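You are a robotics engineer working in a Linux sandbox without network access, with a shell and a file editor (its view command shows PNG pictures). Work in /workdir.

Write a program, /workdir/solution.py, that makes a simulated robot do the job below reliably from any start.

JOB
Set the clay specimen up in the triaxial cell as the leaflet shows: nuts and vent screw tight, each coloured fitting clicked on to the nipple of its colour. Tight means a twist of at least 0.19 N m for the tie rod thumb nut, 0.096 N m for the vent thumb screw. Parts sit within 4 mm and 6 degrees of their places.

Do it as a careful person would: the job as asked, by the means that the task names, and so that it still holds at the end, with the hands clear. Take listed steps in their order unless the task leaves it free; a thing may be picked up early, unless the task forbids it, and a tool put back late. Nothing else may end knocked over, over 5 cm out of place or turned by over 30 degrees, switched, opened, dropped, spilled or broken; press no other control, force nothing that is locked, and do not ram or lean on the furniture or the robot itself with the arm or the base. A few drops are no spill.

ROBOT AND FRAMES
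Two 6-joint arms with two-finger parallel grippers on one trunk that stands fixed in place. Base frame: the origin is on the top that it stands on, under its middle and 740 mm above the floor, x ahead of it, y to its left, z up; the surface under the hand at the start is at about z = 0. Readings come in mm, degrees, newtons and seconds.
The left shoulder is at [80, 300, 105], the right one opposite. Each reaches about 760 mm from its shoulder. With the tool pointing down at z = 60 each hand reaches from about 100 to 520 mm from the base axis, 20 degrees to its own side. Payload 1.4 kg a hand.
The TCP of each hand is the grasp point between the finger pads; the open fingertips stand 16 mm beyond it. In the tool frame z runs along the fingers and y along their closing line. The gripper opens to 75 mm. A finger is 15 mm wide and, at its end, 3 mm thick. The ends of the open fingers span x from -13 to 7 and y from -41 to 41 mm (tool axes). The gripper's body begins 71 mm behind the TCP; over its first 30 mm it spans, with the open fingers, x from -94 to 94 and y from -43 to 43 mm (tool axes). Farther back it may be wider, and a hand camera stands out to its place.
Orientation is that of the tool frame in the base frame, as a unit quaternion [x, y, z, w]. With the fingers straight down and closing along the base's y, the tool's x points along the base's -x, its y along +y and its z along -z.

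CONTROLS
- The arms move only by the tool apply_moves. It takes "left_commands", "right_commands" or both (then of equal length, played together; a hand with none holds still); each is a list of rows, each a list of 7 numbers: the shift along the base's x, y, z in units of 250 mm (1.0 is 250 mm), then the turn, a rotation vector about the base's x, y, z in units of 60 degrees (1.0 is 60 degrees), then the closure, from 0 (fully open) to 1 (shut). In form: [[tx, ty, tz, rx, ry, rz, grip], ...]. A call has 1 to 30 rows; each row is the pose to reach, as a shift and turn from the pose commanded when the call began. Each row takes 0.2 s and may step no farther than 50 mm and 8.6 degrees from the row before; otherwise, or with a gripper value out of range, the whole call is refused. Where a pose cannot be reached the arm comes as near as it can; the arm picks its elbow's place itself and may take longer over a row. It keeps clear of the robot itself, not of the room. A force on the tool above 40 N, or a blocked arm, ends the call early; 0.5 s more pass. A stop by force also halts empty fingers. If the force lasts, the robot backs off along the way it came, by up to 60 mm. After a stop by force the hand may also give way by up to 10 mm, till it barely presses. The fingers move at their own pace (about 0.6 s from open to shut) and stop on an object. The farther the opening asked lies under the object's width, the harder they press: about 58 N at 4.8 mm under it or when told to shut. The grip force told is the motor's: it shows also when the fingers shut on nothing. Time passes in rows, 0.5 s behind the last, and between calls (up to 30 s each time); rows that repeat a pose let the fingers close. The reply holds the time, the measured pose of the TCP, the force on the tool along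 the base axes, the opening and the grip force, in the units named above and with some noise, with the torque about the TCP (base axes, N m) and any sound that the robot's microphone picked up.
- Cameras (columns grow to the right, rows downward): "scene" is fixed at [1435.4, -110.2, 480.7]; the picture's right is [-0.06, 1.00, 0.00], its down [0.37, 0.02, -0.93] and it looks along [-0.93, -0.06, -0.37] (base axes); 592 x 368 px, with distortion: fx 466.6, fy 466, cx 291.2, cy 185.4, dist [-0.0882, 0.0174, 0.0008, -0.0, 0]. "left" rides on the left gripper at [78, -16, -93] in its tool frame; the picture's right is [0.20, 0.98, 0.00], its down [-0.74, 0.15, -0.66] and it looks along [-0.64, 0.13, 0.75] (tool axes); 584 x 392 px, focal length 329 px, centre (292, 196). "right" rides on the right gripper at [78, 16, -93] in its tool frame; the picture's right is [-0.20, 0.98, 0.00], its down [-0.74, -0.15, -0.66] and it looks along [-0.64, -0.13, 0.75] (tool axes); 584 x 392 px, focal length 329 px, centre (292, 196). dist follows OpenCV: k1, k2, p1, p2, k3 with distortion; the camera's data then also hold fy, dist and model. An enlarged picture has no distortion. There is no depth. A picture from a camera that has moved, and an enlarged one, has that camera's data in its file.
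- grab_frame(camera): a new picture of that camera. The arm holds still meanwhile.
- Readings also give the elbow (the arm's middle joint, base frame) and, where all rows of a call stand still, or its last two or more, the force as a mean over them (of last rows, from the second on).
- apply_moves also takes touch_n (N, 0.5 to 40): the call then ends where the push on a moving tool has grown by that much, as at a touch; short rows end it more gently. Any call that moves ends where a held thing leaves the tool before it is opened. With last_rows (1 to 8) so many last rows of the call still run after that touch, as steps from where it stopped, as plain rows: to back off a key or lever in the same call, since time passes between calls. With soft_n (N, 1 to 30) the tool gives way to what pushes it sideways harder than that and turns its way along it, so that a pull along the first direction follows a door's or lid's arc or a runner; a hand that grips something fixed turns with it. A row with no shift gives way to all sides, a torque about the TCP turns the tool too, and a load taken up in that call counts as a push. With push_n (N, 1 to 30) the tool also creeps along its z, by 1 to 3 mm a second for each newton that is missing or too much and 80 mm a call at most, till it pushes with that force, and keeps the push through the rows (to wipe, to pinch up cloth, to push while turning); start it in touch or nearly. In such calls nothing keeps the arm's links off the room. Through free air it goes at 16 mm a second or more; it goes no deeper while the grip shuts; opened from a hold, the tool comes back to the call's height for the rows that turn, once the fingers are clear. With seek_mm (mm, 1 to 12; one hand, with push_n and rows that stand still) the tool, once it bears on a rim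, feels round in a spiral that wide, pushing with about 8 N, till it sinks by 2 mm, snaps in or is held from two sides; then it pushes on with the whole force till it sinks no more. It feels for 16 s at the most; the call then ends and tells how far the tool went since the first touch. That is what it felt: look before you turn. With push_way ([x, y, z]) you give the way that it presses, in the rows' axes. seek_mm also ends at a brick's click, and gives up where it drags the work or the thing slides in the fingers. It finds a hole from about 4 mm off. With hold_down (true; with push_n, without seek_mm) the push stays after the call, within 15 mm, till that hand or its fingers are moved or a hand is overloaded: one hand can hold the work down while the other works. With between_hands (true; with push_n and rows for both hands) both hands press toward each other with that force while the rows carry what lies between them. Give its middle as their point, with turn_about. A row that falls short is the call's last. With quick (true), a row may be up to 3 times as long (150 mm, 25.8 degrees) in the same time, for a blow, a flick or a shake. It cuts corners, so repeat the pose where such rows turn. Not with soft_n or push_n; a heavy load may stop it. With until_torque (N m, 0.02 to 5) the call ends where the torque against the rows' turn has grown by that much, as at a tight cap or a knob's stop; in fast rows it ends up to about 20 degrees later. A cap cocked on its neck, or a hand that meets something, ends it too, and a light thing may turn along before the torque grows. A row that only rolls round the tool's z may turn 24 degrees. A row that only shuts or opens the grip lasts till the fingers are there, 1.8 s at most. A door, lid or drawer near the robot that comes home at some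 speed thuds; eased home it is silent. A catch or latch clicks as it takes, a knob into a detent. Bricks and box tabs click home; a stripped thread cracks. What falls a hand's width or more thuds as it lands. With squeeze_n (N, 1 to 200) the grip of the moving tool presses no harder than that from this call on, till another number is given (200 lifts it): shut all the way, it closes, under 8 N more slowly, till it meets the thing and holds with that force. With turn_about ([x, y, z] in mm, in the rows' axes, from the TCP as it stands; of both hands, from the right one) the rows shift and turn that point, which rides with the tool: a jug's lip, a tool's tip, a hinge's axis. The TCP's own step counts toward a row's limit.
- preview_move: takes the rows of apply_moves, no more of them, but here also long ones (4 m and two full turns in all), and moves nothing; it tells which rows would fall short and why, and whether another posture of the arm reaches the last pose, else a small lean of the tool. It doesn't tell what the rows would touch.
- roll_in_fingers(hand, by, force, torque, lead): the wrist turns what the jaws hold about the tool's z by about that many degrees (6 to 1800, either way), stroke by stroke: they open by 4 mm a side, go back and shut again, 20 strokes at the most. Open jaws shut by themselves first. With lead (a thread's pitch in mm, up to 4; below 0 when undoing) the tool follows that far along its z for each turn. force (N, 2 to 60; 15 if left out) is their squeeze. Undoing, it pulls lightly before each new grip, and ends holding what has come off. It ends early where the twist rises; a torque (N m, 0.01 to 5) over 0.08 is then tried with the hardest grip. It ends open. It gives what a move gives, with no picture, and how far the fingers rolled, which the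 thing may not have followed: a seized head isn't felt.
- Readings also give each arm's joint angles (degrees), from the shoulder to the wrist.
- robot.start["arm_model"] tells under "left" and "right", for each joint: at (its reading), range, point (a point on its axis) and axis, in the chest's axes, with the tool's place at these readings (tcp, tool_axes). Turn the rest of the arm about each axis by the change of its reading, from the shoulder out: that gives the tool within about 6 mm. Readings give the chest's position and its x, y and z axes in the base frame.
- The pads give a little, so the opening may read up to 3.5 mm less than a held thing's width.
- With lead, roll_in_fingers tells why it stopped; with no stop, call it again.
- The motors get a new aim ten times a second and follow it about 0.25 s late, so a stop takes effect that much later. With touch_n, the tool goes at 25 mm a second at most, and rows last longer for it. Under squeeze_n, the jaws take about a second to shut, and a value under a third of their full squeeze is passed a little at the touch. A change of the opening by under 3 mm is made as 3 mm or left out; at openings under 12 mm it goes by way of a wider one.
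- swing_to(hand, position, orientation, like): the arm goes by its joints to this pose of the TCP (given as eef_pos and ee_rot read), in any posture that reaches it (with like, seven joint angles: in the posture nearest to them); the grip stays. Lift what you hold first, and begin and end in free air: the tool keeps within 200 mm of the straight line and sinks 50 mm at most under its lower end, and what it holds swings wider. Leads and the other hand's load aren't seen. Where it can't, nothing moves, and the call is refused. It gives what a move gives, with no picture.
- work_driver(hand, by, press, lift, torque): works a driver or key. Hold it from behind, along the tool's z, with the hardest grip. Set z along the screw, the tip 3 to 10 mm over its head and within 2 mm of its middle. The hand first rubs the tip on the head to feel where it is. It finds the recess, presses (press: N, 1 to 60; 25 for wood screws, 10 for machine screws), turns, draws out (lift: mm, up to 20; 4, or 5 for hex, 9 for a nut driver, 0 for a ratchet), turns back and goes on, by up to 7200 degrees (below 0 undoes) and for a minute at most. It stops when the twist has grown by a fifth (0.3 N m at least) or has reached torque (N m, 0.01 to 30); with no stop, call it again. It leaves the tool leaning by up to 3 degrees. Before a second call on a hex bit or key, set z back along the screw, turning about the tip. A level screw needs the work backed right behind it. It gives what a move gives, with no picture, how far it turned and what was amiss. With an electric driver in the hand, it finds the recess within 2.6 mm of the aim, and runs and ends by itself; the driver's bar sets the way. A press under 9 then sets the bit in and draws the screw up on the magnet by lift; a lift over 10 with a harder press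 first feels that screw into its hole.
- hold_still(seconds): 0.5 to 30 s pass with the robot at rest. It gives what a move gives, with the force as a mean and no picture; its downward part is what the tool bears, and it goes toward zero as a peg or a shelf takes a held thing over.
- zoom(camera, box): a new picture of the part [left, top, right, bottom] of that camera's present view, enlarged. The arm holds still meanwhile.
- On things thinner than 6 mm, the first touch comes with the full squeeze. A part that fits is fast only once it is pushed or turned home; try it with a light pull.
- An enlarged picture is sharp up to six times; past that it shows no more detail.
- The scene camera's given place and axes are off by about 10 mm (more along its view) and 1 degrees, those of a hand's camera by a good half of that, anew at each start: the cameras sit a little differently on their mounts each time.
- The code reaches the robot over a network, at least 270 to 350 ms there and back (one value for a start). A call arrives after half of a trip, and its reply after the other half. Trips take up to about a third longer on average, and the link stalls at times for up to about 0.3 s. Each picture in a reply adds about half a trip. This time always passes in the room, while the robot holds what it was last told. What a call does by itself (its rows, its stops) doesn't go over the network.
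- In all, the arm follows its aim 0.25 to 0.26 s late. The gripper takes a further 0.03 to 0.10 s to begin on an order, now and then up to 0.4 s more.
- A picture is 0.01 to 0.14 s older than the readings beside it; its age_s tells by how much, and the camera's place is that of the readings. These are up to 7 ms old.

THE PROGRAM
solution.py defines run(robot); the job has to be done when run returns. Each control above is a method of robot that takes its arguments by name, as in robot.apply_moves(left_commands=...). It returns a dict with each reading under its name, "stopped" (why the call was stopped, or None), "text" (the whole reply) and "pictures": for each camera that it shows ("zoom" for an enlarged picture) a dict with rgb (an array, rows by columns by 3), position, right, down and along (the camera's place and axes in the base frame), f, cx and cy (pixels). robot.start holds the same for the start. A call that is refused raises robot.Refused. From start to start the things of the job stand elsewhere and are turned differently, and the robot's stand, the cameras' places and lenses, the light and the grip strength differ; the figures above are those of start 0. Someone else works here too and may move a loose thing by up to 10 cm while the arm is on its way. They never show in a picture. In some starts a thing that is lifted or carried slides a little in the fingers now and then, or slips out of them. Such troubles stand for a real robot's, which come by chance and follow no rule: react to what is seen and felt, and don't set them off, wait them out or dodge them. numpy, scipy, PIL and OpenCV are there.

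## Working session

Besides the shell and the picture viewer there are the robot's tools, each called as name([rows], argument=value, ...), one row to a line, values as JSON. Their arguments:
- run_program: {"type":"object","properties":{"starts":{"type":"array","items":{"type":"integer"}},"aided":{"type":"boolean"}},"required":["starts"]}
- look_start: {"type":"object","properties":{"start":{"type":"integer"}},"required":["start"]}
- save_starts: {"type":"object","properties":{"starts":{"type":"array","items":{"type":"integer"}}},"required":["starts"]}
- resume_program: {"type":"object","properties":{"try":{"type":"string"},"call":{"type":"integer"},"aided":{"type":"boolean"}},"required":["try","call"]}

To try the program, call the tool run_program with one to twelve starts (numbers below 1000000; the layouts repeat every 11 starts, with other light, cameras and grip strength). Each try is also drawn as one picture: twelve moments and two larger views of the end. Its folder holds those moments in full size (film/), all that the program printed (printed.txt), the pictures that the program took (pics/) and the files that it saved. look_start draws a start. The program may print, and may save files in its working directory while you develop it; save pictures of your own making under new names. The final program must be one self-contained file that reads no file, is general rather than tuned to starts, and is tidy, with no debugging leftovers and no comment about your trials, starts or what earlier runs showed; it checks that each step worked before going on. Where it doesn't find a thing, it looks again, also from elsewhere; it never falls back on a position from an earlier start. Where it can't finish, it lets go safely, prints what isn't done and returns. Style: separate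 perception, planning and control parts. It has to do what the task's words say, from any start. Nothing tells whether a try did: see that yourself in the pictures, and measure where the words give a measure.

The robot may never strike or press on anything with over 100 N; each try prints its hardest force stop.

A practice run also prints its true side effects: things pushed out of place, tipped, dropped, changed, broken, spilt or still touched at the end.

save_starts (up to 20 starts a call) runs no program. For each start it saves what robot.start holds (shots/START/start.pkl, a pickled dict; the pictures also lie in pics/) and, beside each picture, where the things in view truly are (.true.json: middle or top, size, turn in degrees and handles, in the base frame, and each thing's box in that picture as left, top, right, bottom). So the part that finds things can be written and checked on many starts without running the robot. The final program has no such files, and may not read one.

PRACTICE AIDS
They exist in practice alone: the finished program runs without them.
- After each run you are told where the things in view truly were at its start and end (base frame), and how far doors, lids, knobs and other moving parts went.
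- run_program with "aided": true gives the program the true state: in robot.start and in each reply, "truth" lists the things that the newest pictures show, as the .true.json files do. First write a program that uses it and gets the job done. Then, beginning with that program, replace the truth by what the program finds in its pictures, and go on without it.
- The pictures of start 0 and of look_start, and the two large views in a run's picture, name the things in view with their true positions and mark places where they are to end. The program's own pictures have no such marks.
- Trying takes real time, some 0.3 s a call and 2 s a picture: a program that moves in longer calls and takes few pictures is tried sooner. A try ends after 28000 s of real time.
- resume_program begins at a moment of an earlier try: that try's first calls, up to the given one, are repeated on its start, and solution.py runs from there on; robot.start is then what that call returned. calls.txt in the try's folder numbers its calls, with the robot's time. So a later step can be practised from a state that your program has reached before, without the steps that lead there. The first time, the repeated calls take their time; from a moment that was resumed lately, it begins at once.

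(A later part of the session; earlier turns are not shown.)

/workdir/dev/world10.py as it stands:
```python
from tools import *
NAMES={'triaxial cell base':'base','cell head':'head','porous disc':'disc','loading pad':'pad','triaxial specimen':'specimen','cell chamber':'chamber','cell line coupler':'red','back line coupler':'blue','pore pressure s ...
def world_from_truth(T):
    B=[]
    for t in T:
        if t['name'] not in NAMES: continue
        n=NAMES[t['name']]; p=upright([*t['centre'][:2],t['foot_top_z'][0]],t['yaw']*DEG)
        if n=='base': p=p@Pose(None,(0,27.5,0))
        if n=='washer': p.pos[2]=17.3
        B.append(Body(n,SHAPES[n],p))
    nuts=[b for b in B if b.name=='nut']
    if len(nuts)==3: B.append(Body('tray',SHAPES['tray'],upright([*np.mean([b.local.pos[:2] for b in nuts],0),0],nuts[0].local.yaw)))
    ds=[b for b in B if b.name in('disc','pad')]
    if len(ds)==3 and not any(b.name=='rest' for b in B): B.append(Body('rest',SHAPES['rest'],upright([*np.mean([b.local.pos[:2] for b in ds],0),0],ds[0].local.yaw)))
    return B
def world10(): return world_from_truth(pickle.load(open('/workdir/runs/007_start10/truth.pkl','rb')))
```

```bash
cd /workdir; cat src/d_fit.py src/e_kin.py
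```

```text
# =====================================================================================
# Perception: fitting the models' edges to pictures
# =====================================================================================
class View:
    """A picture without distortion and the frame (right, down, along) of its camera."""

    def __init__(self, picture, frame):
        self.rgb = np.asarray(picture['rgb'])
        self.focal = float(picture['f'])
        self.centre = np.array([picture['cx'], picture['cy']], float) - PIXEL_OFFSET
        self.size = np.array(self.rgb.shape[1::-1])
        self.frame = frame
        self.smooth = cv2.GaussianBlur(self.rgb.astype(np.float32), (0, 0), 0.7)
        self.screens = []
        self.maps = {}

    def project(self, points):
        seen = self.frame.pose.inverse()(points)
        return seen[..., :2] / np.maximum(seen[..., 2:], 1e-3) * self.focal + self.centre

    def scale(self, point):
        """Pixels to the millimetre at a point."""
        return self.focal / max(self.frame.pose.inverse()(point)[2], 20)

    def on_level(self, pixel, height):
        """The point at a given height that a pixel shows."""
        pose = self.frame.pose
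        ray = pose.rot @ np.r_[(np.asarray(pixel) - self.centre) / self.focal, 1]
        return pose.pos + ray * (height - pose.pos[2]) / ray[2]

    def sample(self, pixels):
        pixels = pixels.astype(np.float32)
        return cv2.remap(self.smooth, pixels[..., 0], pixels[..., 1], cv2.INTER_LINEAR,
                         borderMode=cv2.BORDER_REPLICATE)

    @cached_property
    def slants(self):
        """For eight directions, how clearly an edge runs that way at each pixel."""
        image = cv2.GaussianBlur(self.smooth, (0, 0), 0.7)
        across, down = (cv2.Sobel(image, cv2.CV_32F, *order) / 8 for order in ((1, 0), (0, 1)))
        xx, yy, xy = (across ** 2).sum(axis=2), (down ** 2).sum(axis=2), (across * down).sum(axis=2)
        steep = np.sqrt(xx + yy) + 1e-3
        clear = np.clip((steep - 1) / (steep + 4), 0, 1)
        return [clear * ((xx * np.sin(a) ** 2 + yy * np.cos(a) ** 2 - xy * np.sin(2 * a)) / steep ** 2) ** 4
                for a in np.arange(8, dtype=np.float32) * np.pi / 8]

    def edge_map(self, blur):
        """The slants, blurred, as far as they stand out from their surroundings."""
        blur = 1.5 ** max(0, round(np.log(max(blur, 1e-3)) / np.log(1.5)))
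        if blur not in self.maps:
            near = [cv2.GaussianBlur(layer, (0, 0), blur) for layer in self.slants]
            width = 2 * int(4 * blur + 3) + 1
            self.maps[blur] = np.stack([layer - cv2.blur(layer, (width, width)) for layer in near]) * max(1, blur / 2)
        return self.maps[blur]

    def lookup(self, layers, which, pixels):
        column, row = np.moveaxis(np.rint(np.clip(pixels, -9, 9999)).astype(int), -1, 0)
        inside = (column >= 0) & (row >= 0) & (column < self.size[0]) & (row < self.size[1])
        return layers[which, row * inside, column * inside] * inside


def camera_pose(picture):
    axes = np.array([picture['right'], picture['down'], picture['along']], float).T
    return Pose(Rotation.from_matrix(axes).as_matrix(), picture['position'])


class Edges:
    """The points on a body's edges that a view should show, and the edges found near them."""

    def __init__(self, view, body, screens, spacing=4.0):
        self.view, self.body = view, body
        eye, pose = view.frame.pose.pos, body.pose
        local, tangents, numbers = body.shape.edge_points(pose.inverse()(eye), view.focal, spacing)
        points = pose(local)
        pixels = view.project(points)
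        along = (view.project(pose(local + 0.1 * tangents)) - pixels)
        length = np.linalg.norm(along, axis=1)
        keep = ((pixels > 3) & (pixels < view.size - 4)).all(axis=1)
        keep &= ((points - eye) @ view.frame.pose.axis > 20) & (length > 1e-6)
        for screen in {body, *screens, *view.screens}:
            if keep.any():
                back = screen.pose.inverse()
                grow = 2.0 if screen in view.screens and screen is not body else -0.25
                keep[keep] = ~screen.shape.hides(back(eye), back(points[keep]), grow)
        self.local, self.tangents = local[keep], tangents[keep]
        self.pixels, self.numbers = pixels[keep], numbers[keep]
        self.scale = view.scale(points[keep].mean(axis=0)) if keep.any() else 1.0
        self.along = along[keep] / length[keep, None]
        self.normals = self.along[:, ::-1] * (1, -1)
        self.reach = self.offsets = self.strength = None

    def __len__(self):
        return len(self.local)

    def search(self, reach):
        """Finds the three best steps in colour across each edge point."""
        self.reach = reach
        steps = np.arange(-reach - 1.5, reach + 1.6, 0.5)
        across = self.pixels[:, None] + steps[None, :, None] * self.normals[:, None]
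        profile = sum(self.view.sample(across + k * self.along[:, None]) for k in (-1.3, 0, 1.3)) / 3
        slope = np.linalg.norm(profile[:, 2:] - profile[:, :-2], axis=2)
        left, middle, right = slope[:, :-2], slope[:, 1:-1], slope[:, 2:]
        peaks = np.where((middle >= left) & (middle > right), middle, 0)
        place = steps[2:-2] + 0.25 * (left - right) / np.minimum(left - 2 * middle + right, -1e-6)
        best = np.argsort(-peaks, axis=1)[:, :3]
        self.strength = np.take_along_axis(peaks, best, 1)
        self.offsets = np.where(self.strength > 0, np.take_along_axis(place, best, 1), 99)

    def misfit(self, width):
        """Each point's distance from its likeliest edge, and the trust in that edge."""
        moved = ((self.view.project(self.body.pose(self.local)) - self.pixels) * self.normals).sum(axis=1)
        gaps = self.offsets - moved[:, None]
        clear = np.clip((self.strength - 2.0) / 6.0, 0, 1)
        rank = np.sqrt(self.strength / np.maximum(self.strength.max(axis=1, keepdims=True), 1e-6))
        trust = clear * rank / (1 + (gaps / width) ** 2) ** 2
        pick = trust.argmax(axis=1)[:, None]
        return np.take_along_axis(gaps, pick, 1)[:, 0], np.take_along_axis(trust, pick, 1)[:, 0]

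    def sense(self, frame):
        """1 if the body rides on the frame, -1 if the camera does, 0 if both or neither do."""
        return (frame in self.body.chain()) - (frame in self.view.frame.chain())

    def slopes(self, frame):
        """How the points move across their edges, in pixels, as a frame is nudged."""
        if not self.sense(frame):
            return 0.0
        return self.sense(frame) * pixel_slopes(self.view, self.body.pose(self.local), self.normals, frame.pose)

    def moved(self, frame, steps, local):
        """The pixels at which points of the body show after each of the frame's nudges."""
        points = (frame.pose.inverse() @ self.body.pose)(local)
        turns = Rotation.from_rotvec(steps[:, 3:]).as_matrix()
        if self.sense(frame) > 0:
            points = points @ turns.transpose(0, 2, 1) + steps[:, None, :3]
        else:
            points = (points - steps[:, None, :3]) @ turns
        return self.view.project(frame.pose(points))

    def rate(self, frame, steps, blur):
        """For each nudge of the frame, how well the points then lie on edges, summed."""
        pixels = self.moved(frame, steps, self.local)
        along = self.moved(frame, steps, self.local + 0.1 * self.tangents) - pixels
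        slant = np.rint(np.arctan2(along[..., 1], along[..., 0]) * 8 / np.pi).astype(int) % 8
        return self.view.lookup(self.view.edge_map(blur), slant, pixels).sum(axis=1)


def pixel_slopes(view, points, normals, pose):
    camera = view.frame.pose
    seen = camera.inverse()(points)
    inward = -(normals * seen[:, :2]).sum(axis=1) / seen[:, 2]
    pull = (np.c_[normals, inward] * (view.focal / seen[:, 2:])) @ camera.rot.T
    return np.c_[pull @ pose.rot, np.cross(points - pose.pos, pull) @ pose.rot]


def spread(shift, turn):
    """A covariance from standard deviations in millimetres and degrees (0 holds an axis)."""
    sigma = np.r_[np.broadcast_to(shift, 3), np.broadcast_to(turn, 3) * DEG]
    return np.diag(np.maximum(sigma, 1e-6) ** 2)


class Fit:
    """Moves the free frames until the bodies' edges lie on the edges in the views.

    `sights` pairs each view with the bodies to look for in it. `free` gives for each frame
    that may move the covariance of its present pose. `screens` are things that may hide edges.
    """

    def __init__(self, sights, free, screens=()):
        self.sights, self.frames, self.screens = sights, list(free), list(screens)
        self.priors = [frame.local for frame in self.frames]
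        self.stiffness = np.zeros((6 * len(free),) * 2)
        for i, covariance in enumerate(free.values()):
            self.stiffness[6 * i:6 * i + 6, 6 * i:6 * i + 6] = np.linalg.inv(covariance)
        self.information = self.stiffness
        self.edges = []

    def gather(self, spacing=4.0):
        found = [Edges(view, body, [*bodies, *self.screens], spacing)
                 for view, bodies in self.sights for body in bodies]
        self.edges = [edges for edges in found if len(edges)]

    def slopes(self, edges):
        rows = np.zeros((len(edges), 6 * len(self.frames)))
        for i, frame in enumerate(self.frames):
            rows[:, 6 * i:6 * i + 6] = edges.slopes(frame)
        return rows

    def drift(self):
        return np.concatenate([prior.step_to(frame.local) for prior, frame in zip(self.priors, self.frames)])

    def apply(self, step):
        for i, frame in enumerate(self.frames):
            frame.local = frame.local.nudged(step[6 * i:6 * i + 6])

    def improve(self, share):
        information, pull = self.stiffness.copy(), -self.stiffness @ self.drift()
        for edges in self.edges:
            gaps, trust = edges.misfit(share * edges.reach)
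            rows = self.slopes(edges)
            # Points on one edge share the model's error, so a long edge counts for less per point.
            crowd = np.bincount(edges.numbers, trust)[edges.numbers]
            shared = EDGE_ERROR * edges.scale
            weight = trust / (PIXEL_NOISE ** 2 + (shared ** 2 + PIXEL_BIAS ** 2) * crowd / 4)
            information += rows.T @ (rows * weight[:, None])
            pull += rows.T @ (weight * gaps)
        self.information = information
        self.apply(np.linalg.solve(information, pull))

    def refine(self, reaches=(6, 4, 2.5, 2)):
        """Draws the edges in from the given distances in pixels, or more in a much enlarged view."""
        for reach in reaches:
            self.gather()
            for edges in self.edges:
                edges.search(reach * max(1, edges.scale / 4))
            for share in (0.9, 0.65, 0.5):
                self.improve(share)
        return self

    def scan(self, frame, covariance, tries=500):
        """Moves a frame to the best of many poses drawn about its present one."""
        chance, root = np.random.default_rng(0), np.linalg.cholesky(covariance)
        self.gather(spacing=9)
        movers = [edges for edges in self.edges if edges.sense(frame)]
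        wander = [np.sqrt(((edges.slopes(frame) @ root) ** 2).sum(axis=1).mean()) for edges in movers]
        best, size = np.zeros((1, 6)), 1.0
        while movers and size * max(wander) > 1.0:
            draws = np.vstack([best, np.resize(best, (tries, 6)) + size * chance.normal(size=(tries, 6))])
            rates = sum(edges.rate(frame, draws @ root.T, size * far / 5) for edges, far in zip(movers, wander))
            best, size = draws[np.argsort(-rates)[:int(4 + 16 * size)]], size / 2
        frame.local = frame.local.nudged(root @ best[0])
        return self

    def covariance(self, frame):
        i = 6 * self.frames.index(frame)
        return np.linalg.inv(self.information)[i:i + 6, i:i + 6]

    def support(self, body=None, view=None):
        """The share of the expected edge points that were found, and their number."""
        hits = [edges.misfit(0.75 * edges.reach)[1] > 0.25 for edges in self.edges
                if body in (None, edges.body) and view in (None, edges.view)]
        hits = np.concatenate(hits) if hits else np.zeros(0)
        return float(hits.sum() / max(len(hits), 1)), int(hits.sum())


# =====================================================================================
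# The arms' kinematics (joint angles in degrees, without the unused third reading)
# =====================================================================================
SIDE_SIGN = {'left': -1, 'right': 1}
JOINT_LOW = np.array([-148.0, -88, 2, -88, 2, -118])
JOINT_HIGH = np.array([173.0, 118, 175, 88, 178, 118])
POINTING_DOWN = np.diag([-1.0, 1, -1])
UPPER_ARM, FOREARM, WRIST_DROP = 264.0, np.array([245.0, 0, 60]), 74.0
WRIST_TO_TCP = np.array([-44.0, 0, -166.25])


def arm_root(side):
    return np.array([60.0, -300.0 * SIDE_SIGN[side], 105.0])


def arm_chain(side, joints):
    """The tool's pose, and a point on and the direction of each joint's axis."""
    sign, q = SIDE_SIGN[side], np.asarray(joints) * DEG
    r1 = rot_z(sign * q[0])
    r2 = r1 @ rot_y(q[1])
    r3 = r2 @ rot_y(q[2] - np.pi / 2)
    r4 = r3 @ rot_y(q[3] - np.pi / 2)
    r5 = r4 @ rot_x(-sign * (q[4] - np.pi / 2))
    r6 = r5 @ rot_z(-sign * q[5])
    shoulder = arm_root(side) + 20 * r1[:, 0]
    elbow = shoulder + UPPER_ARM * r2[:, 2]
    bend = elbow + r3 @ FOREARM
    wrist = bend - WRIST_DROP * r4[:, 2]
    points = np.array([arm_root(side), shoulder, elbow, bend, wrist, wrist])
    axes = np.array([sign * UP, r1[:, 1], r1[:, 1], r1[:, 1], -sign * r4[:, 0], -sign * r5[:, 2]])
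    return Pose(r6 @ POINTING_DOWN, wrist + r6 @ WRIST_TO_TCP), points, axes


def tool_pose(side, joints):
    return arm_chain(side, joints)[0]


def levers(side, joints, point=(0, 0, 0)):
    """For each joint, its torque per newton at a point of the tool's frame and per newton metre."""
    tool, points, axes = arm_chain(side, joints)
    return np.c_[np.cross(axes, tool(point) - points) / 1000, axes]


def solve_joints(side, pose):
    """The joint angles, elbow up, for a pose of the tool; None where it is too far."""
    sign, r6 = SIDE_SIGN[side], pose.rot @ POINTING_DOWN
    wrist = pose.pos - r6 @ WRIST_TO_TCP - arm_root(side)
    swing = bearing(wrist)
    rest = rot_z(-swing) @ r6
    pitch = np.arctan2(rest[0, 2], rest[2, 2])
    out = np.hypot(wrist[0], wrist[1]) - 20 + WRIST_DROP * np.sin(pitch)
    up = wrist[2] + WRIST_DROP * np.cos(pitch)
    fore = norm(FOREARM)
    cosine = (out ** 2 + up ** 2 - UPPER_ARM ** 2 - fore ** 2) / (2 * UPPER_ARM * fore)
    if abs(cosine) > 1:
        return None
    fold = np.arccos(cosine)
    q2 = np.arctan2(out, up) - np.arctan2(fore * np.sin(fold), UPPER_ARM + fore * cosine)
    q3 = fold + np.arctan2(FOREARM[2], FOREARM[0])
    return np.array([sign * swing, q2, q3, wrap(pitch + np.pi - q2 - q3),
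                     np.pi / 2 + sign * np.arcsin(np.clip(rest[1, 2], -1, 1)),
                     -sign * np.arctan2(rest[1, 0], rest[1, 1])]) / DEG


def joint_room(joints):
    return float(min((joints - JOINT_LOW).min(), (JOINT_HIGH - joints).min()))


def aim(azimuth, tilt):
    """The tool turned `tilt` degrees from straight down towards `azimuth`, closing line level.

    The camera is on the side away from the azimuth; a negative tilt brings it on top.
    """
    return rot_z(azimuth * DEG) @ rot_y(-tilt * DEG) @ POINTING_DOWN


def camera_mount(side):
    """The hand camera's nominal pose in the tool's frame."""
    s = SIDE_SIGN[side]
    along = unit([-0.6428, -0.1315 * s, 0.7547])
    right = unit([-0.2004 * s, 0.9797, 0])
    return Pose(np.c_[right, np.cross(along, right), along], (78.0, 16.0 * s, -93.0))
```

```bash
cd /workdir; cat src/f_hand.py src/g_plan.py
```

```text
def finger_shape(sign):
    """One finger in the tool's axes, with its pad at y = 0."""
    named = dict(tip=(6.2, -0.36, 15.4), heel=(-6.1, -0.24, 14.7), tip_back=(6.2, 2.82, 15.4),
                 heel_back=(-6.1, 2.82, 14.7), front=(6.7, 2.73, -46.8), rear=(-47.2, 1.6, -31.8),
                 rear_back=(-47.7, 12.8, -31.8), bend=(6.1, 7.7, -11.6), rib=(6.1, 20.4, -41.8))
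    at = {name: np.multiply(point, (1, sign, 1)) for name, point in named.items()}
    root = np.multiply([(7, 3, -62), (7, 26, -62), (7, 26, -50), (-60, 26, -50), (-60, 3, -62), (-60, 26, -62)],
                       (1, sign, 1))
    shape = Shape().block([point for name, point in at.items() if name != 'rib'])
    shape.block([at['bend'], at['front'], at['rear'], at['rear_back'], *root])
    for a, b in (('tip', 'front'), ('heel', 'rear'), ('tip', 'heel'), ('tip_back', 'bend'),
                 ('bend', 'rib'), ('tip', 'tip_back')):
        trim = unit(at[b] - at[a]) * (1.5 if norm(at[b] - at[a]) > 8 else 0.7)
        shape.lines.append((at[a] + trim, at[b] - trim))
    tail = [(x, y * sign, z) for x, z in ((-48, -32), (-60, -62), (-93, -53), (-93, -62)) for y in (8, 25)]
    return shape.block(tail)


def palm_shape(side):
    """The gripper's rails and motor and the camera on its stalk, in the tool's axes."""
    shape = Shape().box((-88, -44, -86), (0, 44, -58), edges=False)
    shape.box((-98, -17, -114), (-70, 17, -86), edges=False).drum(30, -195, -86, (-44, 0))
    cube = camera_mount(side)([(x, y, z) for x in (-13, 13) for y in (-11, 11) for z in (-26, -2)])
    stalk = [np.add(end, (0, y, z)) for end in (cube.mean(axis=0), (-44, 0, -120)) for y in (-4, 4) for z in (-4, 4)]
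    return shape.block(cube).block(stalk)


class ArmModel:
    """Where the tool truly is for given joint readings, learnt from the hand camera's pictures.

    The unknowns come in sixes: the tool's seat on the wrist, the arm's seat on the table,
    the joints' zeros, their give under load and their play. The last three are a shift of
    the tool that the joints make up between them.
    """
    MEAN = np.r_[np.zeros(18), 0, 0.045, 0.08, 0.33, 0.8, 0.3, 0.13, 0.01, 0.01, 0.02, 0.03, 0.02, 0, 0, 0]
    SIGMA = np.r_[0.8, 0.8, 0.8, 0.5, 0.5, 0.5, 4, 4, 2, 0.8, 0.8, 0.5, 1.5, 1.0, 1.5, 4.0, 2.5, 3.0,
                  1e-3, 0.02, 0.05, 0.1, 0.5, 0.3, 0.05, 0.02, 0.02, 0.03, 0.03, 0.03, 16, 12, 6]
    UNITS = np.array([1, 1, 1, DEG, DEG, DEG])
    SCATTER = spread(0.5, 0.09)
    STRAIGHTEST = 40.0

    def __init__(self, side):
        self.side = side
        self.adopt(self.MEAN)
        self.covariance = np.diag(self.SIGMA ** 2)
        self.samples = []

    def torques(self, joints, load=0.0):
        tool, points, axes = arm_chain(self.side, joints)
        masses = np.array([0, 1.2, 0.9, 0.45, 0.4, 0.6, load])
        middles = np.vstack([points[0], (points[1:4] + points[2:5]) / 2,
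                             tool([(-44, 0, -160), (-44, 0, -85), (0, 0, 0)])])
        moments = np.array([masses[j:] @ (middles[j:] - points[j]) for j in range(6)])
        return 9.81e-3 * (moments[:, 0] * axes[:, 1] - moments[:, 1] * axes[:, 0])

    def shares(self, joints):
        """The joints' turns that shift the tool by a millimetre along each axis."""
        lever = levers(self.side, joints)
        return lever @ np.linalg.inv(lever.T @ lever + 0.012 ** 2 * np.eye(6))[:, :3] / 1000 / DEG

    def adopt(self, values):
        foot = Pose(None, arm_root(self.side) * (1, 1, 0))
        self.values, self.zeros, self.give, self.shift = values, values[12:18], values[18:24], values[30:]
        self.tool_seat = Pose().nudged(values[:6] * self.UNITS)
        self.trim = Pose()
        self.arm_seat = foot.nudged(values[6:12] * self.UNITS) @ foot.inverse()
        stretched = np.array([0, 60, self.STRAIGHTEST, 30, 90, 0])
        self.elbow_limit = self.STRAIGHTEST + max(self.shares(stretched)[2] @ self.shift, -8)

    def factors(self, joints, slack=np.zeros(6), load=0.0, push=0.0):
        """How the true joint angles change with the unknowns."""
        return np.hstack([np.eye(6), np.diag(self.torques(joints, load) - push), -np.diag(slack), self.shares(joints)])

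    def true_joints(self, joints, factors):
        return joints + factors @ self.values[12:]

    def predict(self, joints, factors):
        """The tool's true pose and how it changes, along its own axes, with the unknowns."""
        tool, points, axes = arm_chain(self.side, self.true_joints(joints, factors))
        tool = tool @ self.tool_seat

        def turning(about, directions):
            return DEG * np.c_[np.cross(directions, tool.pos - about) @ tool.rot, directions @ tool.rot].T

        slopes = np.hstack([np.diag(self.UNITS), np.r_[tool.rot.T, np.zeros((3, 3))],
                            turning(arm_root(self.side) * (1, 1, 0), np.eye(3)), turning(points, axes) @ factors])
        return self.arm_seat @ tool, slopes

    def doubt(self, joints, factors):
        slopes = self.predict(joints, factors)[1]
        return slopes @ self.covariance @ slopes.T + self.SCATTER

    def learn(self, joints, factors, seen, information):
        """Adds a pose of the tool that a picture gave and estimates the unknowns again."""
        weight = np.linalg.solve(np.eye(6) + information @ self.SCATTER, information)
        self.samples.append((joints, factors, seen, weight))
        for _ in range(3):
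            total, pull = np.diag(self.SIGMA ** -2.0), (self.MEAN - self.values) / self.SIGMA ** 2
            for joints, factors, seen, weight in self.samples:
                pose, slopes = self.predict(joints, factors)
                miss = pose.step_to(seen)
                if len(self.samples) > 4:
                    weight = weight / (1 + miss @ weight @ miss / 25)
                total += slopes.T @ weight @ slopes
                pull += slopes.T @ weight @ miss
            self.covariance = np.linalg.inv(total)
            self.adopt(self.values + self.covariance @ pull)

    def chain(self, true):
        """The tool's pose and the joints' places for true joint angles."""
        tool, points, _ = arm_chain(self.side, true)
        return self.arm_seat @ tool @ self.tool_seat @ self.trim, self.arm_seat(points)

    def solve(self, pose):
        """The true joint angles that give the tool this pose, or None."""
        return solve_joints(self.side, self.arm_seat.inverse() @ pose @ (self.tool_seat @ self.trim).inverse())

    def reading(self, true, load=0.0, push=0.0):
        """What the joints read, play aside, at these true angles."""
        joints = true - self.zeros
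        for _ in range(20):
            miss = true - self.true_joints(joints, self.factors(joints, load=load, push=push))
            joints = joints + miss
            if np.abs(miss).max() < 0.01 or joints[2] < self.STRAIGHTEST - 6:
                break
        return joints

    def room(self, true):
        """How many degrees a posture is from the joints' stops and from a straight elbow."""
        if true is None:
            return -90.0
        return min(joint_room(true), joint_room(true - self.zeros), true[2] - self.elbow_limit)


# =====================================================================================
# Planning: clearances and paths
# =====================================================================================
FINGERS = {sign: finger_shape(sign) for sign in (1, -1)}
PALMS = {side: palm_shape(side) for side in SIDE_SIGN}
FULL_OPENING = 75.0
LINK_RADIUS = 42.0


class Space:
    """The room that one arm has among the bodies, with a given opening and load.

    `load` is a shape and its pose in the tool's frame. The hand may touch the bodies in
    `by_hand` and the load those in `by_load` (None there stands for the table).
    """

    def __init__(self, model, bodies, opening, load=None, by_hand=(), by_load=()):
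        self.model = model
        self.movers = [(FINGERS[sign], Pose(None, (0, sign * opening / 2, 0)), by_hand) for sign in FINGERS]
        self.movers.append((PALMS[model.side], Pose(), ()))
        if load:
            self.movers.append((*load, by_load))
        self.bodies = [(body, body.pose.inverse(), body.pose(body.shape.skin)) for body in bodies]
        self.middles = np.array([body.pose(body.shape.middle) for body in bodies])
        self.extents = np.array([body.shape.extent for body in bodies])

    def hand_gap(self, tool, limit):
        """How near the hand and its load come to anything, if it is nearer than the limit."""
        for shape, local, allowed in self.movers:
            pose = tool @ local
            points, back = pose(shape.skin), pose.inverse()
            if None not in allowed:
                limit = min(limit, points[:, 2].min())
            apart = np.linalg.norm(self.middles - pose(shape.middle), axis=1) - self.extents - shape.extent
            for i in np.flatnonzero(apart < limit):
                body, inverse, skin = self.bodies[i]
                if body not in allowed:
                    limit = min(body.shape.gap(inverse(points), limit), shape.gap(back(skin), limit))
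        return limit

    def gap(self, joints, limit):
        tool, points = self.model.chain(joints)
        links = np.vstack([np.linspace(points[i], points[i + 1], n) for i, n in ((1, 6), (2, 8), (3, 3))])
        near = min(limit + LINK_RADIUS, links[:, 2].min())
        for body, inverse, _ in self.bodies:
            if body.shape.bounds[1][2] + body.pose.pos[2] > links[:, 2].min() - near:
                near = body.shape.gap(inverse(links), near)
        return self.hand_gap(tool, near - LINK_RADIUS)

    def sweep(self, a, b):
        """About how far any part of the hand moves between two postures."""
        return float(np.abs(b - a) @ (600, 600, 520, 330, 260, 150)) * DEG

    def passable(self, a, b, margin):
        """Whether the straight way between two postures keeps the margin."""
        length, done = max(self.sweep(a, b), 1e-6), 0.0
        while done < length:
            gap = self.gap(a + (b - a) * done / length, 90)
            if gap < margin:
                return False
            done += max(gap - margin / 2, 5)
        return True

    def route(self, start, goal, margin):
        """Postures that lead from start to goal in straight steps, or None."""
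        margin = min(margin, self.gap(start, 50) - 1, self.gap(goal, 50) - 1)
        if self.passable(start, goal, margin):
            return [start, goal]
        chance = np.random.default_rng(0)
        trees = [[[start]], [[goal]]]
        for turn in range(600):
            own, other = trees[turn % 2], trees[1 - turn % 2]
            wish = start + (goal - start) * chance.uniform(-0.2, 1.2)
            wish = wish + chance.normal((0, -14, -5, 0, 0, 0), (15, 15, 15, 20, 15, 25)) * (1 + turn / 200)
            wish = np.clip(wish, JOINT_LOW + (8, 8, 20, 8, 8, 8), JOINT_HIGH - 8)
            branch = min(own, key=lambda path: self.sweep(path[-1], wish))
            step = branch[-1] + (wish - branch[-1]) * min(1, chance.uniform(60, 400) / self.sweep(branch[-1], wish))
            if self.gap(step, 50) < margin or not self.passable(branch[-1], step, margin):
                continue
            own.append(branch + [step])
            facing = min(other, key=lambda path: self.sweep(path[-1], step))
            if self.passable(step, facing[-1], margin):
                path = own[-1] + facing[::-1]
                return self.straighten(path[::-1] if turn % 2 else path, margin)
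        return None

    def straighten(self, path, margin):
        if len(path) <= 2:
            return path
        last = next((i for i in range(len(path) - 1, 1, -1) if self.passable(path[0], path[i], margin)), 1)
        return [path[0]] + self.straighten(path[last:], margin)
```

```bash
cd /workdir; cat src/h_arm.py dev/exp.py; cat solution.py
```

```text
# =====================================================================================
# Control
# =====================================================================================
class Trouble(Exception):
    """A step did not work out."""


def between(a, b, share):
    """A pose on the straight way from a to b."""
    return Pose(rot_of(share * turn_of(b.rot @ a.rot.T)) @ a.rot, a.pos + share * (b.pos - a.pos))


def apart(a, b):
    """The distance and the angle in degrees between two poses."""
    return norm(a.pos - b.pos), norm(turn_of(a.rot @ b.rot.T)) / DEG


class Arm:
    """Moves one arm to true poses and keeps the frames of its hand up to date.

    The joints are springs, so a force is made by aiming past the wanted posture.
    """
    PLAY = np.array([0.13, 0.05, 0.05, 0.05, 0.05, 0.05])
    STIFFNESS = np.array([80.0, 80, 80, 10, 10, 10]) * DEG
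    FRICTION = np.array([0.15, 0.4, 0.15, 0.25, 0.25, 0.15])

    def __init__(self, robot, side):
        self.robot, self.side = robot, side
        self.model = ArmModel(side)
        self.hand = Frame(Pose())
        self.camera = Frame(camera_mount(side), self.hand)
        self.fingers = [Body('finger', FINGERS[sign], Pose(), self.hand) for sign in FINGERS]
        self.palm = Body('palm', PALMS[side], Pose(), self.hand)
        self.load, self.weight, self.push = None, 0.0, np.zeros(6)
        self.closure, self.slack, self.joints = 0.0, np.zeros(6), None
        self.bias = np.zeros(6)
        self.note(robot.start)
        self.aim, self.in_step = self.joints, False

    def note(self, reply):
        def value(name):
            return np.array(reply[f'{self.side}_{name}'], float)

        self.read = Pose(Rotation.from_quat(value('ee_rot')).as_matrix(), value('eef_pos'))
        joints = np.delete(value('joint angles'), 2)
        rough = tool_pose(self.side, joints)
        slopes = levers(self.side, joints).T * [[1000 * DEG], [1000 * DEG], [1000 * DEG], [1], [1], [1]]
        miss = np.r_[self.read.pos - rough.pos, turn_of(self.read.rot @ rough.rot.T) / DEG]
        joints += np.linalg.solve(slopes.T @ slopes + np.eye(6), slopes.T @ miss)
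        if self.joints is not None:
            self.slack = np.clip(self.slack + (joints - self.joints) / self.PLAY, -1, 1)
        self.joints = joints
        self.force = value('mean force' if f'{self.side}_mean force' in reply else 'ft_force')
        self.torque, self.opening, self.squeeze = value('ft_torque'), value('gripper_width'), value('gripper_force')
        self.stopped, self.text = reply.get('stopped'), reply.get('text', '')
        for finger, sign in zip(self.fingers, FINGERS):
            finger.local = Pose(None, (0, sign * self.opening / 2, 0))
        self.locate()

    def locate(self):
        self.factors = self.model.factors(self.joints, self.slack, self.weight, self.push)
        self.posture = self.model.true_joints(self.joints, self.factors)
        self.hand.local = self.model.chain(self.posture)[0]

    @property
    def pose(self):
        return self.hand.local

    @property
    def lag(self):
        return self.aim - self.joints

    def play(self, aims, closures=None, **options):
        """Plays joint aims as rows; False if the arm was stopped on the way."""
        closures = [self.closure] * len(aims) if closures is None else closures
        for first in range(0, len(aims), 30):
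            start, rows = tool_pose(self.side, self.aim), []
            for aim_, self.closure in zip(aims[first:first + 30], closures[first:]):
                pose = tool_pose(self.side, aim_)
                rows.append([*((pose.pos - start.pos) / 250), *(turn_of(pose.rot @ start.rot.T) / (60 * DEG)),
                             self.closure])
            self.note(self.robot.apply_moves(**{self.side + '_commands': rows}, **options))
            self.aim = self.joints if self.stopped else aim_
            if self.stopped:
                self.in_step = False
                return False
        return True

    def paced(self, aims, pace):
        """Rows about `pace` millimetres apart that lead from the present aim through the given ones."""
        way = [self.aim]
        for aim_ in aims:
            way += list(np.linspace(way[-1], aim_, 2 + int(np.abs(aim_ - way[-1]).max() / 1.5))[1:])
        poses = [tool_pose(self.side, aim_) for aim_ in way]
        marks = np.cumsum([0] + [max(distance, 5.5 * angle) + 1e-9 for distance, angle in map(apart, poses, poses[1:])])
        places = np.linspace(0, marks[-1], 2 + int(marks[-1] / pace))[1:]
        return list(np.transpose([np.interp(places, marks, column) for column in np.transpose(way)]))

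    def resync(self):
        """After a stop the robot's aim is unknown; a swing in free air sets it anew."""
        if not self.in_step:
            pose = tool_pose(self.side, self.joints)
            self.aim, self.in_step = self.joints, True
            self.note(self.robot.swing_to(hand=self.side, position=pose.pos.tolist(),
                                          orientation=Rotation.from_matrix(pose.rot).as_quat().tolist(),
                                          like=np.insert(self.joints, 2, 0).tolist()))

    def aim_for(self, posture):
        """The aim at which the arm stands in a true posture, bearing its load and its push."""
        bearing_ = levers(self.side, posture, self.grasped())[:, 2] * 9.81 * self.weight
        return self.model.reading(posture, self.weight, self.push) + (bearing_ + self.push) / self.STIFFNESS + self.bias

    def grasped(self):
        """The middle of the load in the tool's frame."""
        return self.load.local(self.load.shape.middle) if self.load else np.zeros(3)

    def postures(self, poses):
        found = [self.model.solve(pose) for pose in poses]
        if min(map(self.model.room, found)) < -1:
            raise Trouble(f'the {self.side} arm does not reach that far')
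        return found

    def follow(self, postures, pace, hold=0, **options):
        """Goes through true postures, ending a little past the last to make up for friction."""
        self.bias, self.push = np.zeros(6), np.zeros(6)
        aims = [self.aim_for(posture) for posture in postures]
        self.bias = self.FRICTION * np.clip(aims[-1] - (aims[-2] if len(aims) > 1 else self.aim), -1, 1)
        rows = self.paced(aims[:-1] + [aims[-1] + self.bias], pace)
        return self.play(rows + rows[-1:] * hold, **options)

    def line(self, pose, pace=15.0, hold=0, **options):
        """Moves the tool in a straight line."""
        distance, angle = apart(self.pose, pose)
        shares = np.linspace(0, 1, 2 + int(max(distance, 5 * angle) / 10))[1:]
        return self.follow(self.postures([between(self.pose, pose, s) for s in shares]), pace, hold, **options)

    def steer(self, pose, point, rise=0.0):
        """One step towards a pose that also draws a point of the tool's frame on to its vertical.

        The wrist does the drawing, as its friction is the least. `rise` is the share of the
        error in height that the shoulder makes up.
        """
        miss = pose(point) - self.pose(point)
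        slopes = levers(self.side, self.posture, point)[:, :3].T * 1000 * DEG
        self.bias[3:5] += 0.6 * np.linalg.solve(slopes[:2, 3:5], miss[:2])
        self.bias[1] += rise * miss[2] / slopes[2, 1]
        self.bias = np.clip(self.bias, -2, 2)
        return self.play(self.paced([self.aim_for(self.postures([pose])[0])], 10))

    def settle(self, pose, point=(0, 0, 0), within=0.6, height=1.5, tries=6):
        """Draws a point of the tool's frame to where it lies in a pose a few millimetres off."""
        for _ in range(tries):
            miss = pose(point) - self.pose(point)
            if norm(miss[:2]) < within and abs(miss[2]) < height or norm(miss) > 15:
                break
            self.steer(pose, point, 0.6 * (abs(miss[2]) > 0.7 * height))
        return norm(pose(point) - self.pose(point))

    def press(self, pose, point, force, twist=0.0, hold=1, **options):
        """Aims so that a point of the tool's frame, if held where it lies in the pose, bears this force."""
        posture = self.postures([pose])[0]
        self.push = levers(self.side, posture, point) @ np.r_[force, 0, 0, twist]
        rows = self.paced([self.aim_for(posture)], 12)
        return self.play(rows + rows[-1:] * hold, **options)

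    def believe(self):
        """Keeps the correction that a fit made to the hand's frame, for the moves nearby."""
        self.model.trim = Pose()
        self.model.trim = self.model.chain(self.posture)[0].inverse() @ self.pose

    def grip(self, opening, squeeze=200, hold=3):
        self.closure = float(np.clip(1 - opening / FULL_OPENING, 0, 1))
        self.play([self.aim] * hold, squeeze_n=squeeze)
import sys; sys.path.insert(0,'/workdir/dev')
from world10 import *
import time
def known_world(T):
    B=world_from_truth(T)
    for t in T:
        if t['name']=='leaflet': B.append(Body('leaflet',SHAPES['leaflet'],upright([*t['centre'][:2],0],t['yaw']*DEG)))
    B.append(Body('trunk',SHAPES['trunk'],Pose()))
    return B
def tool_at(p,az,tilt,g=(0,0,0),roll=0): return Pose(aim(az,tilt)@rot_z(roll*DEG),p)@Pose(None,-np.array(g,float))
class X:
    """experiments on start 10 with the known calibration"""
    def __init__(s,robot,st=10):
        s.robot=robot; K=pickle.load(open(f'/workdir/dev/known{st}.pkl','rb'))
        s.W=known_world(pickle.load(open('/workdir/runs/007_start10/truth.pkl','rb')))
        s.get('base').local=upright((409,-94.2,0),144.62*DEG)@Pose(None,(0,27.5,0))
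        s.scene=Frame(Pose(*K['scene'])); s.arms={}; s.n=0
        for side in('left','right'):
            a=s.arms[side]=Arm(robot,side); a.model.adopt(K[side]['values']); a.model.covariance=K[side]['cov']; a.camera.local=Pose(*K[side]['mount']); a.locate()
        s.L,s.R=s.arms['left'],s.arms['right']; s.log=[]
    def get(s,name,i=0): return [b for b in s.W if b.name==name][i]
    def space(s,a,opening=None,**k):
        return Space(a.model,[b for b in s.W if b is not a.load],a.opening if opening is None else opening,a.load and (a.load.shape,a.load.local),**k)
    def go(s,a,pose,margin=15,pace=35):
        a.model.trim=Pose(); a.locate()
        sp=s.space(a); q=a.postures([pose])[0]; g=sp.gap(a.posture,50),sp.gap(q,50); assert min(g)>1,g
        a.resync(); r=sp.route(a.posture,q,margin); ok=a.follow(r,pace,hold=1)
        if not ok: print('STOP go',a.stopped)
    def save(s,name,p,frame):
        cv2.imwrite(name+'.png',p['rgb'][:,:,::-1])
        s.log.append(dict(name=name,pic={k:v for k,v in p.items() if k!='rgb'},cam=(frame.pose.rot,frame.pose.pos),hands={k:(a.pose.rot,a.pose.pos,a.opening) for k,a in s.arms.items()}))
        pickle.dump(s.log,open('log.pkl','wb')); return View(p,Frame(frame.pose))
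    def snap(s,name,a,P=None,half=40):
        if P is None: return s.save(name,s.robot.grab_frame(camera=a.side)['pictures'][a.side],a.camera)
        d=a.camera.pose.inverse()(P); u,v=d[:2]/d[2]*329+(292,196); h=329*half/d[2]
        u=np.clip(u,h,584-h); v=np.clip(v,h*.67,392-h*.67)
        return s.save(name,s.robot.zoom(camera=a.side,box=[u-h,v-h*.67,u+h,v+h*.67])['pictures']['zoom'],a.camera)
    def zoom(s,name,P,half=110):
        d=s.scene.pose.inverse()(P); x=d[:2]/d[2]; r2=x@x; u,v=x*(1-.088*r2+.017*r2*r2)*466+(291,185); h=466*half/d[2]
        u=np.clip(u,h,592-h); v=np.clip(v,h*.62,368-h*.62)
        return s.save(name,s.robot.zoom(camera='scene',box=[u-h,v-h*.62,u+h,v+h*.62])['pictures']['zoom'],s.scene)
    def look(s,name,a,targets,P,half=50,doubt=spread((2,2,0),0),scene=True,held=spread((1.5,1.5,1.5),(2,2,0)),anchors=()):
        if isinstance(s.robot,Dry): return
        a.note(s.robot.hold_still(seconds=1.0)); a.model.trim=Pose(); a.locate()
        vs=[s.snap(name+'_h',a,P,half)]+([s.zoom(name+'_s',P,max(half*1.5,105))] if scene else [])
        vs[0].frame=a.camera; vs[0].screens=a.fingers
        if scene: vs[1].screens=[a.palm]
        B=list(targets)+list(anchors)+([a.load] if a.load else [])
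        free={a.hand:a.model.doubt(a.joints,a.factors)+spread(2.5,.3),**{b:doubt for b in targets}}
        if a.load: free[a.load]=held
        f=Fit([(vs[0],B)]+[(v,B+a.fingers) for v in vs[1:]],free,s.W)
        if anchors: f.scan(a.hand,free[a.hand],1500)
        if a.load: f.scan(a.load,held)
        for b in targets: f.scan(b,doubt)
        f.refine((6,4,3,2,2)); d=f.drift().reshape(-1,6)/[1,1,1,DEG,DEG,DEG]
        for fr,dd in zip(f.frames,d): print('  look',name,getattr(fr,'name','hand'),dd,'sd',np.sqrt(np.diag(f.covariance(fr)))[:3],[np.round(f.support(fr if fr is not a.hand else (list(anchors)+[None])[0],v),2).tolist() for v in vs])
        a.believe()
        for v,(_,bb),t in zip(vs,f.sights,'hs'): cv2.imwrite(f'{name}_{t}o.png',draw(v,bb,s.W))
        return f
    def hold(s,a,b):
        b.attach(a.hand); a.load=b
    def drop(s,a):
        a.load.attach(None); a.load=None
    def keep(s,name):
        r=s.robot; clock=r.hold_still(seconds=.5).get('clock'); s.robot=None
        for a in s.arms.values(): a.robot=None
        pickle.dump(s,open(name+'.pkl','wb')); s.wake(r); print('kept',name,'at clock',clock)
    def wake(s,r):
        s.robot=r
        for a in s.arms.values(): a.robot=r
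        return s
    def show(s,a,tag='',want=None):
        lag=a.lag
        print(tag,'pos',a.pose.pos,'' if want is None else f'err {a.pose.pos-want.pos} {turn_of(a.pose.rot@want.rot.T)/DEG}','lag',lag,'F',a.force,'T',a.torque,'w',a.opening,a.squeeze,a.stopped or '')
class Dry:
    """kinematic stand-in for the robot"""
    class Refused(Exception): pass
    def __init__(s,st=10):
        s.start=pickle.load(open(f'/workdir/shots/{st}/start.pkl','rb')); s.r=dict(s.start); s.rows=0; s.calls=0
    def apply_moves(s,**k):
        s.calls+=1
        for side in('left','right'):
            rows=k.get(side+'_commands')
            if not rows: continue
            R=np.array(rows); s.rows+=len(R); assert len(R)<=30
            prev=np.zeros(7)
            for r in R:
                assert norm(r[:3]-prev[:3])*250<=50*(3 if k.get('quick') else 1),'step'; assert norm(turn_of(rot_of(r[3:6]*60*DEG)@rot_of(prev[3:6]*60*DEG).T))/DEG<=8.6*(3 if k.get('quick') else 1),'turn'; prev=r
            s.r[side+'_eef_pos']=np.array(s.r[side+'_eef_pos'])+R[-1,:3]*250
            s.r[side+'_ee_rot']=(Rotation.from_rotvec(R[-1,3:6]*60*DEG)*Rotation.from_quat(s.r[side+'_ee_rot'])).as_quat()
            s.r[side+'_gripper_width']=75*(1-R[-1,6])
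            q=solve_joints(side,Pose(Rotation.from_quat(s.r[side+'_ee_rot']).as_matrix(),s.r[side+'_eef_pos']))
            if q is not None: s.r[side+'_joint angles']=np.insert(q,2,0)
        return dict(s.r,stopped=None,text='')
    def swing_to(s,hand,position,orientation,like=None):
        s.r[hand+'_eef_pos']=np.array(position); s.r[hand+'_ee_rot']=np.array(orientation); return dict(s.r,stopped=None,text='')
    def hold_still(s,**k): return dict(s.r,stopped=None,text='')
    def grab_frame(s,camera): return s.start
    def zoom(s,camera,box): return dict(pictures=dict(zoom=s.start['pictures'][camera]))
def best_az(x,a,p,tilt,g,opening,lifts=(0,),load=None,skip=(),azs=range(-180,180,5),off=0,by_hand=(),cap=25):
    res=[]; sp=Space(a.model,[b for b in x.W if b not in skip],opening,load,by_hand=by_hand)
    for az in azs:
        qs=[a.model.solve(tool_at(p+UP*h+off*heading((az+90)*DEG),az,tilt,g)) for h in lifts]; room=min(map(a.model.room,qs))
        if room>3:
            gap=min(sp.gap(q,cap) for q in qs); res.append((gap/cap+min(room,20)/40-max(abs(q[5]) for q in qs)/600,az,gap,room))
    r=max(res); print('  best az',np.round(r,2)); return r[1]
def pick(x,a,b,h,tilt,g,opening,squeeze=200,up=40,az=None,off=0,half=45,back=0,lift=None):
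    if az is None: az=best_az(x,a,b.pose.pos+UP*h,tilt,g,opening,(0,up),skip=[b],off=off,by_hand=[None])
    tool=lambda: tool_at(b.pose.pos+UP*h+off*heading((az+90)*DEG),az,tilt,g)
    d=UP*up-back*heading(az*DEG)
    a.grip(opening); x.go(a,tool().shifted(d)); x.look(f'pick{b.name[:4]}{x.n}',a,[b],b.pose.pos+UP*h*.7,half); x.n+=1
    a.line(tool().shifted(d*.6),10); a.line(tool(),8); a.settle(tool()); x.show(a,'at '+b.name,tool())
    a.grip(0,squeeze,hold=6); x.show(a,'gripped',tool()); x.hold(a,b)
    b.local.pos[1]=round(b.local.pos[1]/42)*42
    a.line(a.pose.shifted(UP*(lift or up)),10); x.show(a,'lifted')
    return az
def hover_for(a,goal):
    """tool pose that puts the load at goal (keeping the load's present yaw)"""
    return upright(goal,a.load.pose.yaw)@a.load.local.inverse()
def sounds(a): return [l for l in a.text.split('\n') if not l.startswith(('left_','right_','chest','clock','left j','right j','stops so'))]

def foot(a): return a.load.local.pos
def insert(x,a,spot,sink=3.0,name='',yaw=None,up=5,spiral=True):
    """lower the load's foot through spot (the entry point)"""
    T=lambda h: upright(spot+UP*h,a.load.pose.yaw if yaw is None else yaw)@a.load.local.inverse()
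    G=T(0); P=foot(a); z=lambda: a.load.pose.pos[2]-spot[2]
    a.line(G.shifted(UP*up),6); a.settle(G.shifted(UP*up),P,0.5,3)
    h=up; tr=[]
    while z()>-sink and h>-sink-4:
        h-=1; a.steer(G.shifted(UP*h),P); tr.append(np.round(a.load.pose.pos-spot,1).tolist())
    print(' insert',name,tr)
    if z()>-sink+1 and spiral:
        here=G.shifted(UP*z()); a.bias[:]=0; a.press(here,P,(0,0,-3.5)); print('  pressed',a.load.pose.pos-spot)
        for k in range(6):
            if z()<-sink: break
            rows=[a.aim_for(a.postures([here.shifted((2+k+i/10)*heading(i*2*np.pi/10))])[0]) for i in range(10)]
            a.play(rows); print('  spiral',k,a.load.pose.pos-spot)
    return z()<-sink+1,G

def restore(robot,path):
    x=pickle.load(open('/workdir/runs/'+path+'.pkl','rb')).wake(robot); x.log=[]
    for a in x.arms.values():
        if isinstance(robot,Dry):
            T=tool_pose(a.side,a.aim); robot.r.update({a.side+'_eef_pos':T.pos,a.side+'_ee_rot':Rotation.from_matrix(T.rot).as_quat(),a.side+'_joint angles':np.insert(a.aim,2,0),a.side+'_gripper_width':a.opening})
    return x
def lowest(rot,opening=0):
    pts=np.vstack([np.vstack(FINGERS[s].corners)+(0,s*opening/2,0) for s in FINGERS]); return pts[(pts@rot.T)[:,2].argmin()]
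def set_down(x,a,goal,force=3,opening=None,name='',yaw=None,up=6):
    G=upright(goal,a.load.pose.yaw if yaw is None else yaw)@a.load.local.inverse(); P=foot(a); b=a.load
    a.line(G.shifted(UP*up),6); a.settle(G.shifted(UP*up),P,.7,3); tr=[]
    for h in np.arange(up-1.5,-3,-1.5): a.steer(G.shifted(UP*h),P); tr.append(np.round(b.pose.pos-goal,1).tolist())
    print(' down',name,tr); w=a.weight
    a.bias[:]=0; a.press(G,P,(0,0,-force)); print('   pressed',b.pose.pos-goal,'lean',b.pose.lean/DEG)
    a.weight=0; a.press(G,P,(0,0,0)); print('   eased',b.pose.pos-goal)
    a.grip(opening); x.drop(a); x.show(a,'open',G); b.local=upright(goal,b.local.yaw)
import sys; sys.path.insert(0,'/workdir/dev')
from exp import *
def run(robot):
    x=restore(robot,'020_start10/s2'); a=x.R; rest=x.get('rest'); a.grip(0)
    last={}; orig=a.note
    def note(r): last.update(r); orig(r)
    a.note=note
    for roll in (0,80):
        x.go(a,Pose(aim(0,55)@rot_z(roll*DEG),(620,-220,110)),15)
        for X_ in (620,660,690,710,730,745,760):
            T=Pose(aim(0,55)@rot_z(roll*DEG),(X_,-220,90 if roll==0 else 60))
            if a.model.room(a.model.solve(T))<2: break
            a.line(T,8); s=sounds(a); a.note(robot.hold_still(seconds=1)); q=np.delete(last['right_joint angles'],2)
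            print(roll,X_,'q',q,'fk-read',tool_pose('right',q).pos-a.read.pos,'lag',a.lag,'F',a.force,s)
            x.snap(f'h{roll}_{X_}',a); x.zoom(f's{roll}_{X_}',a.pose.pos-UP*30,130)
```

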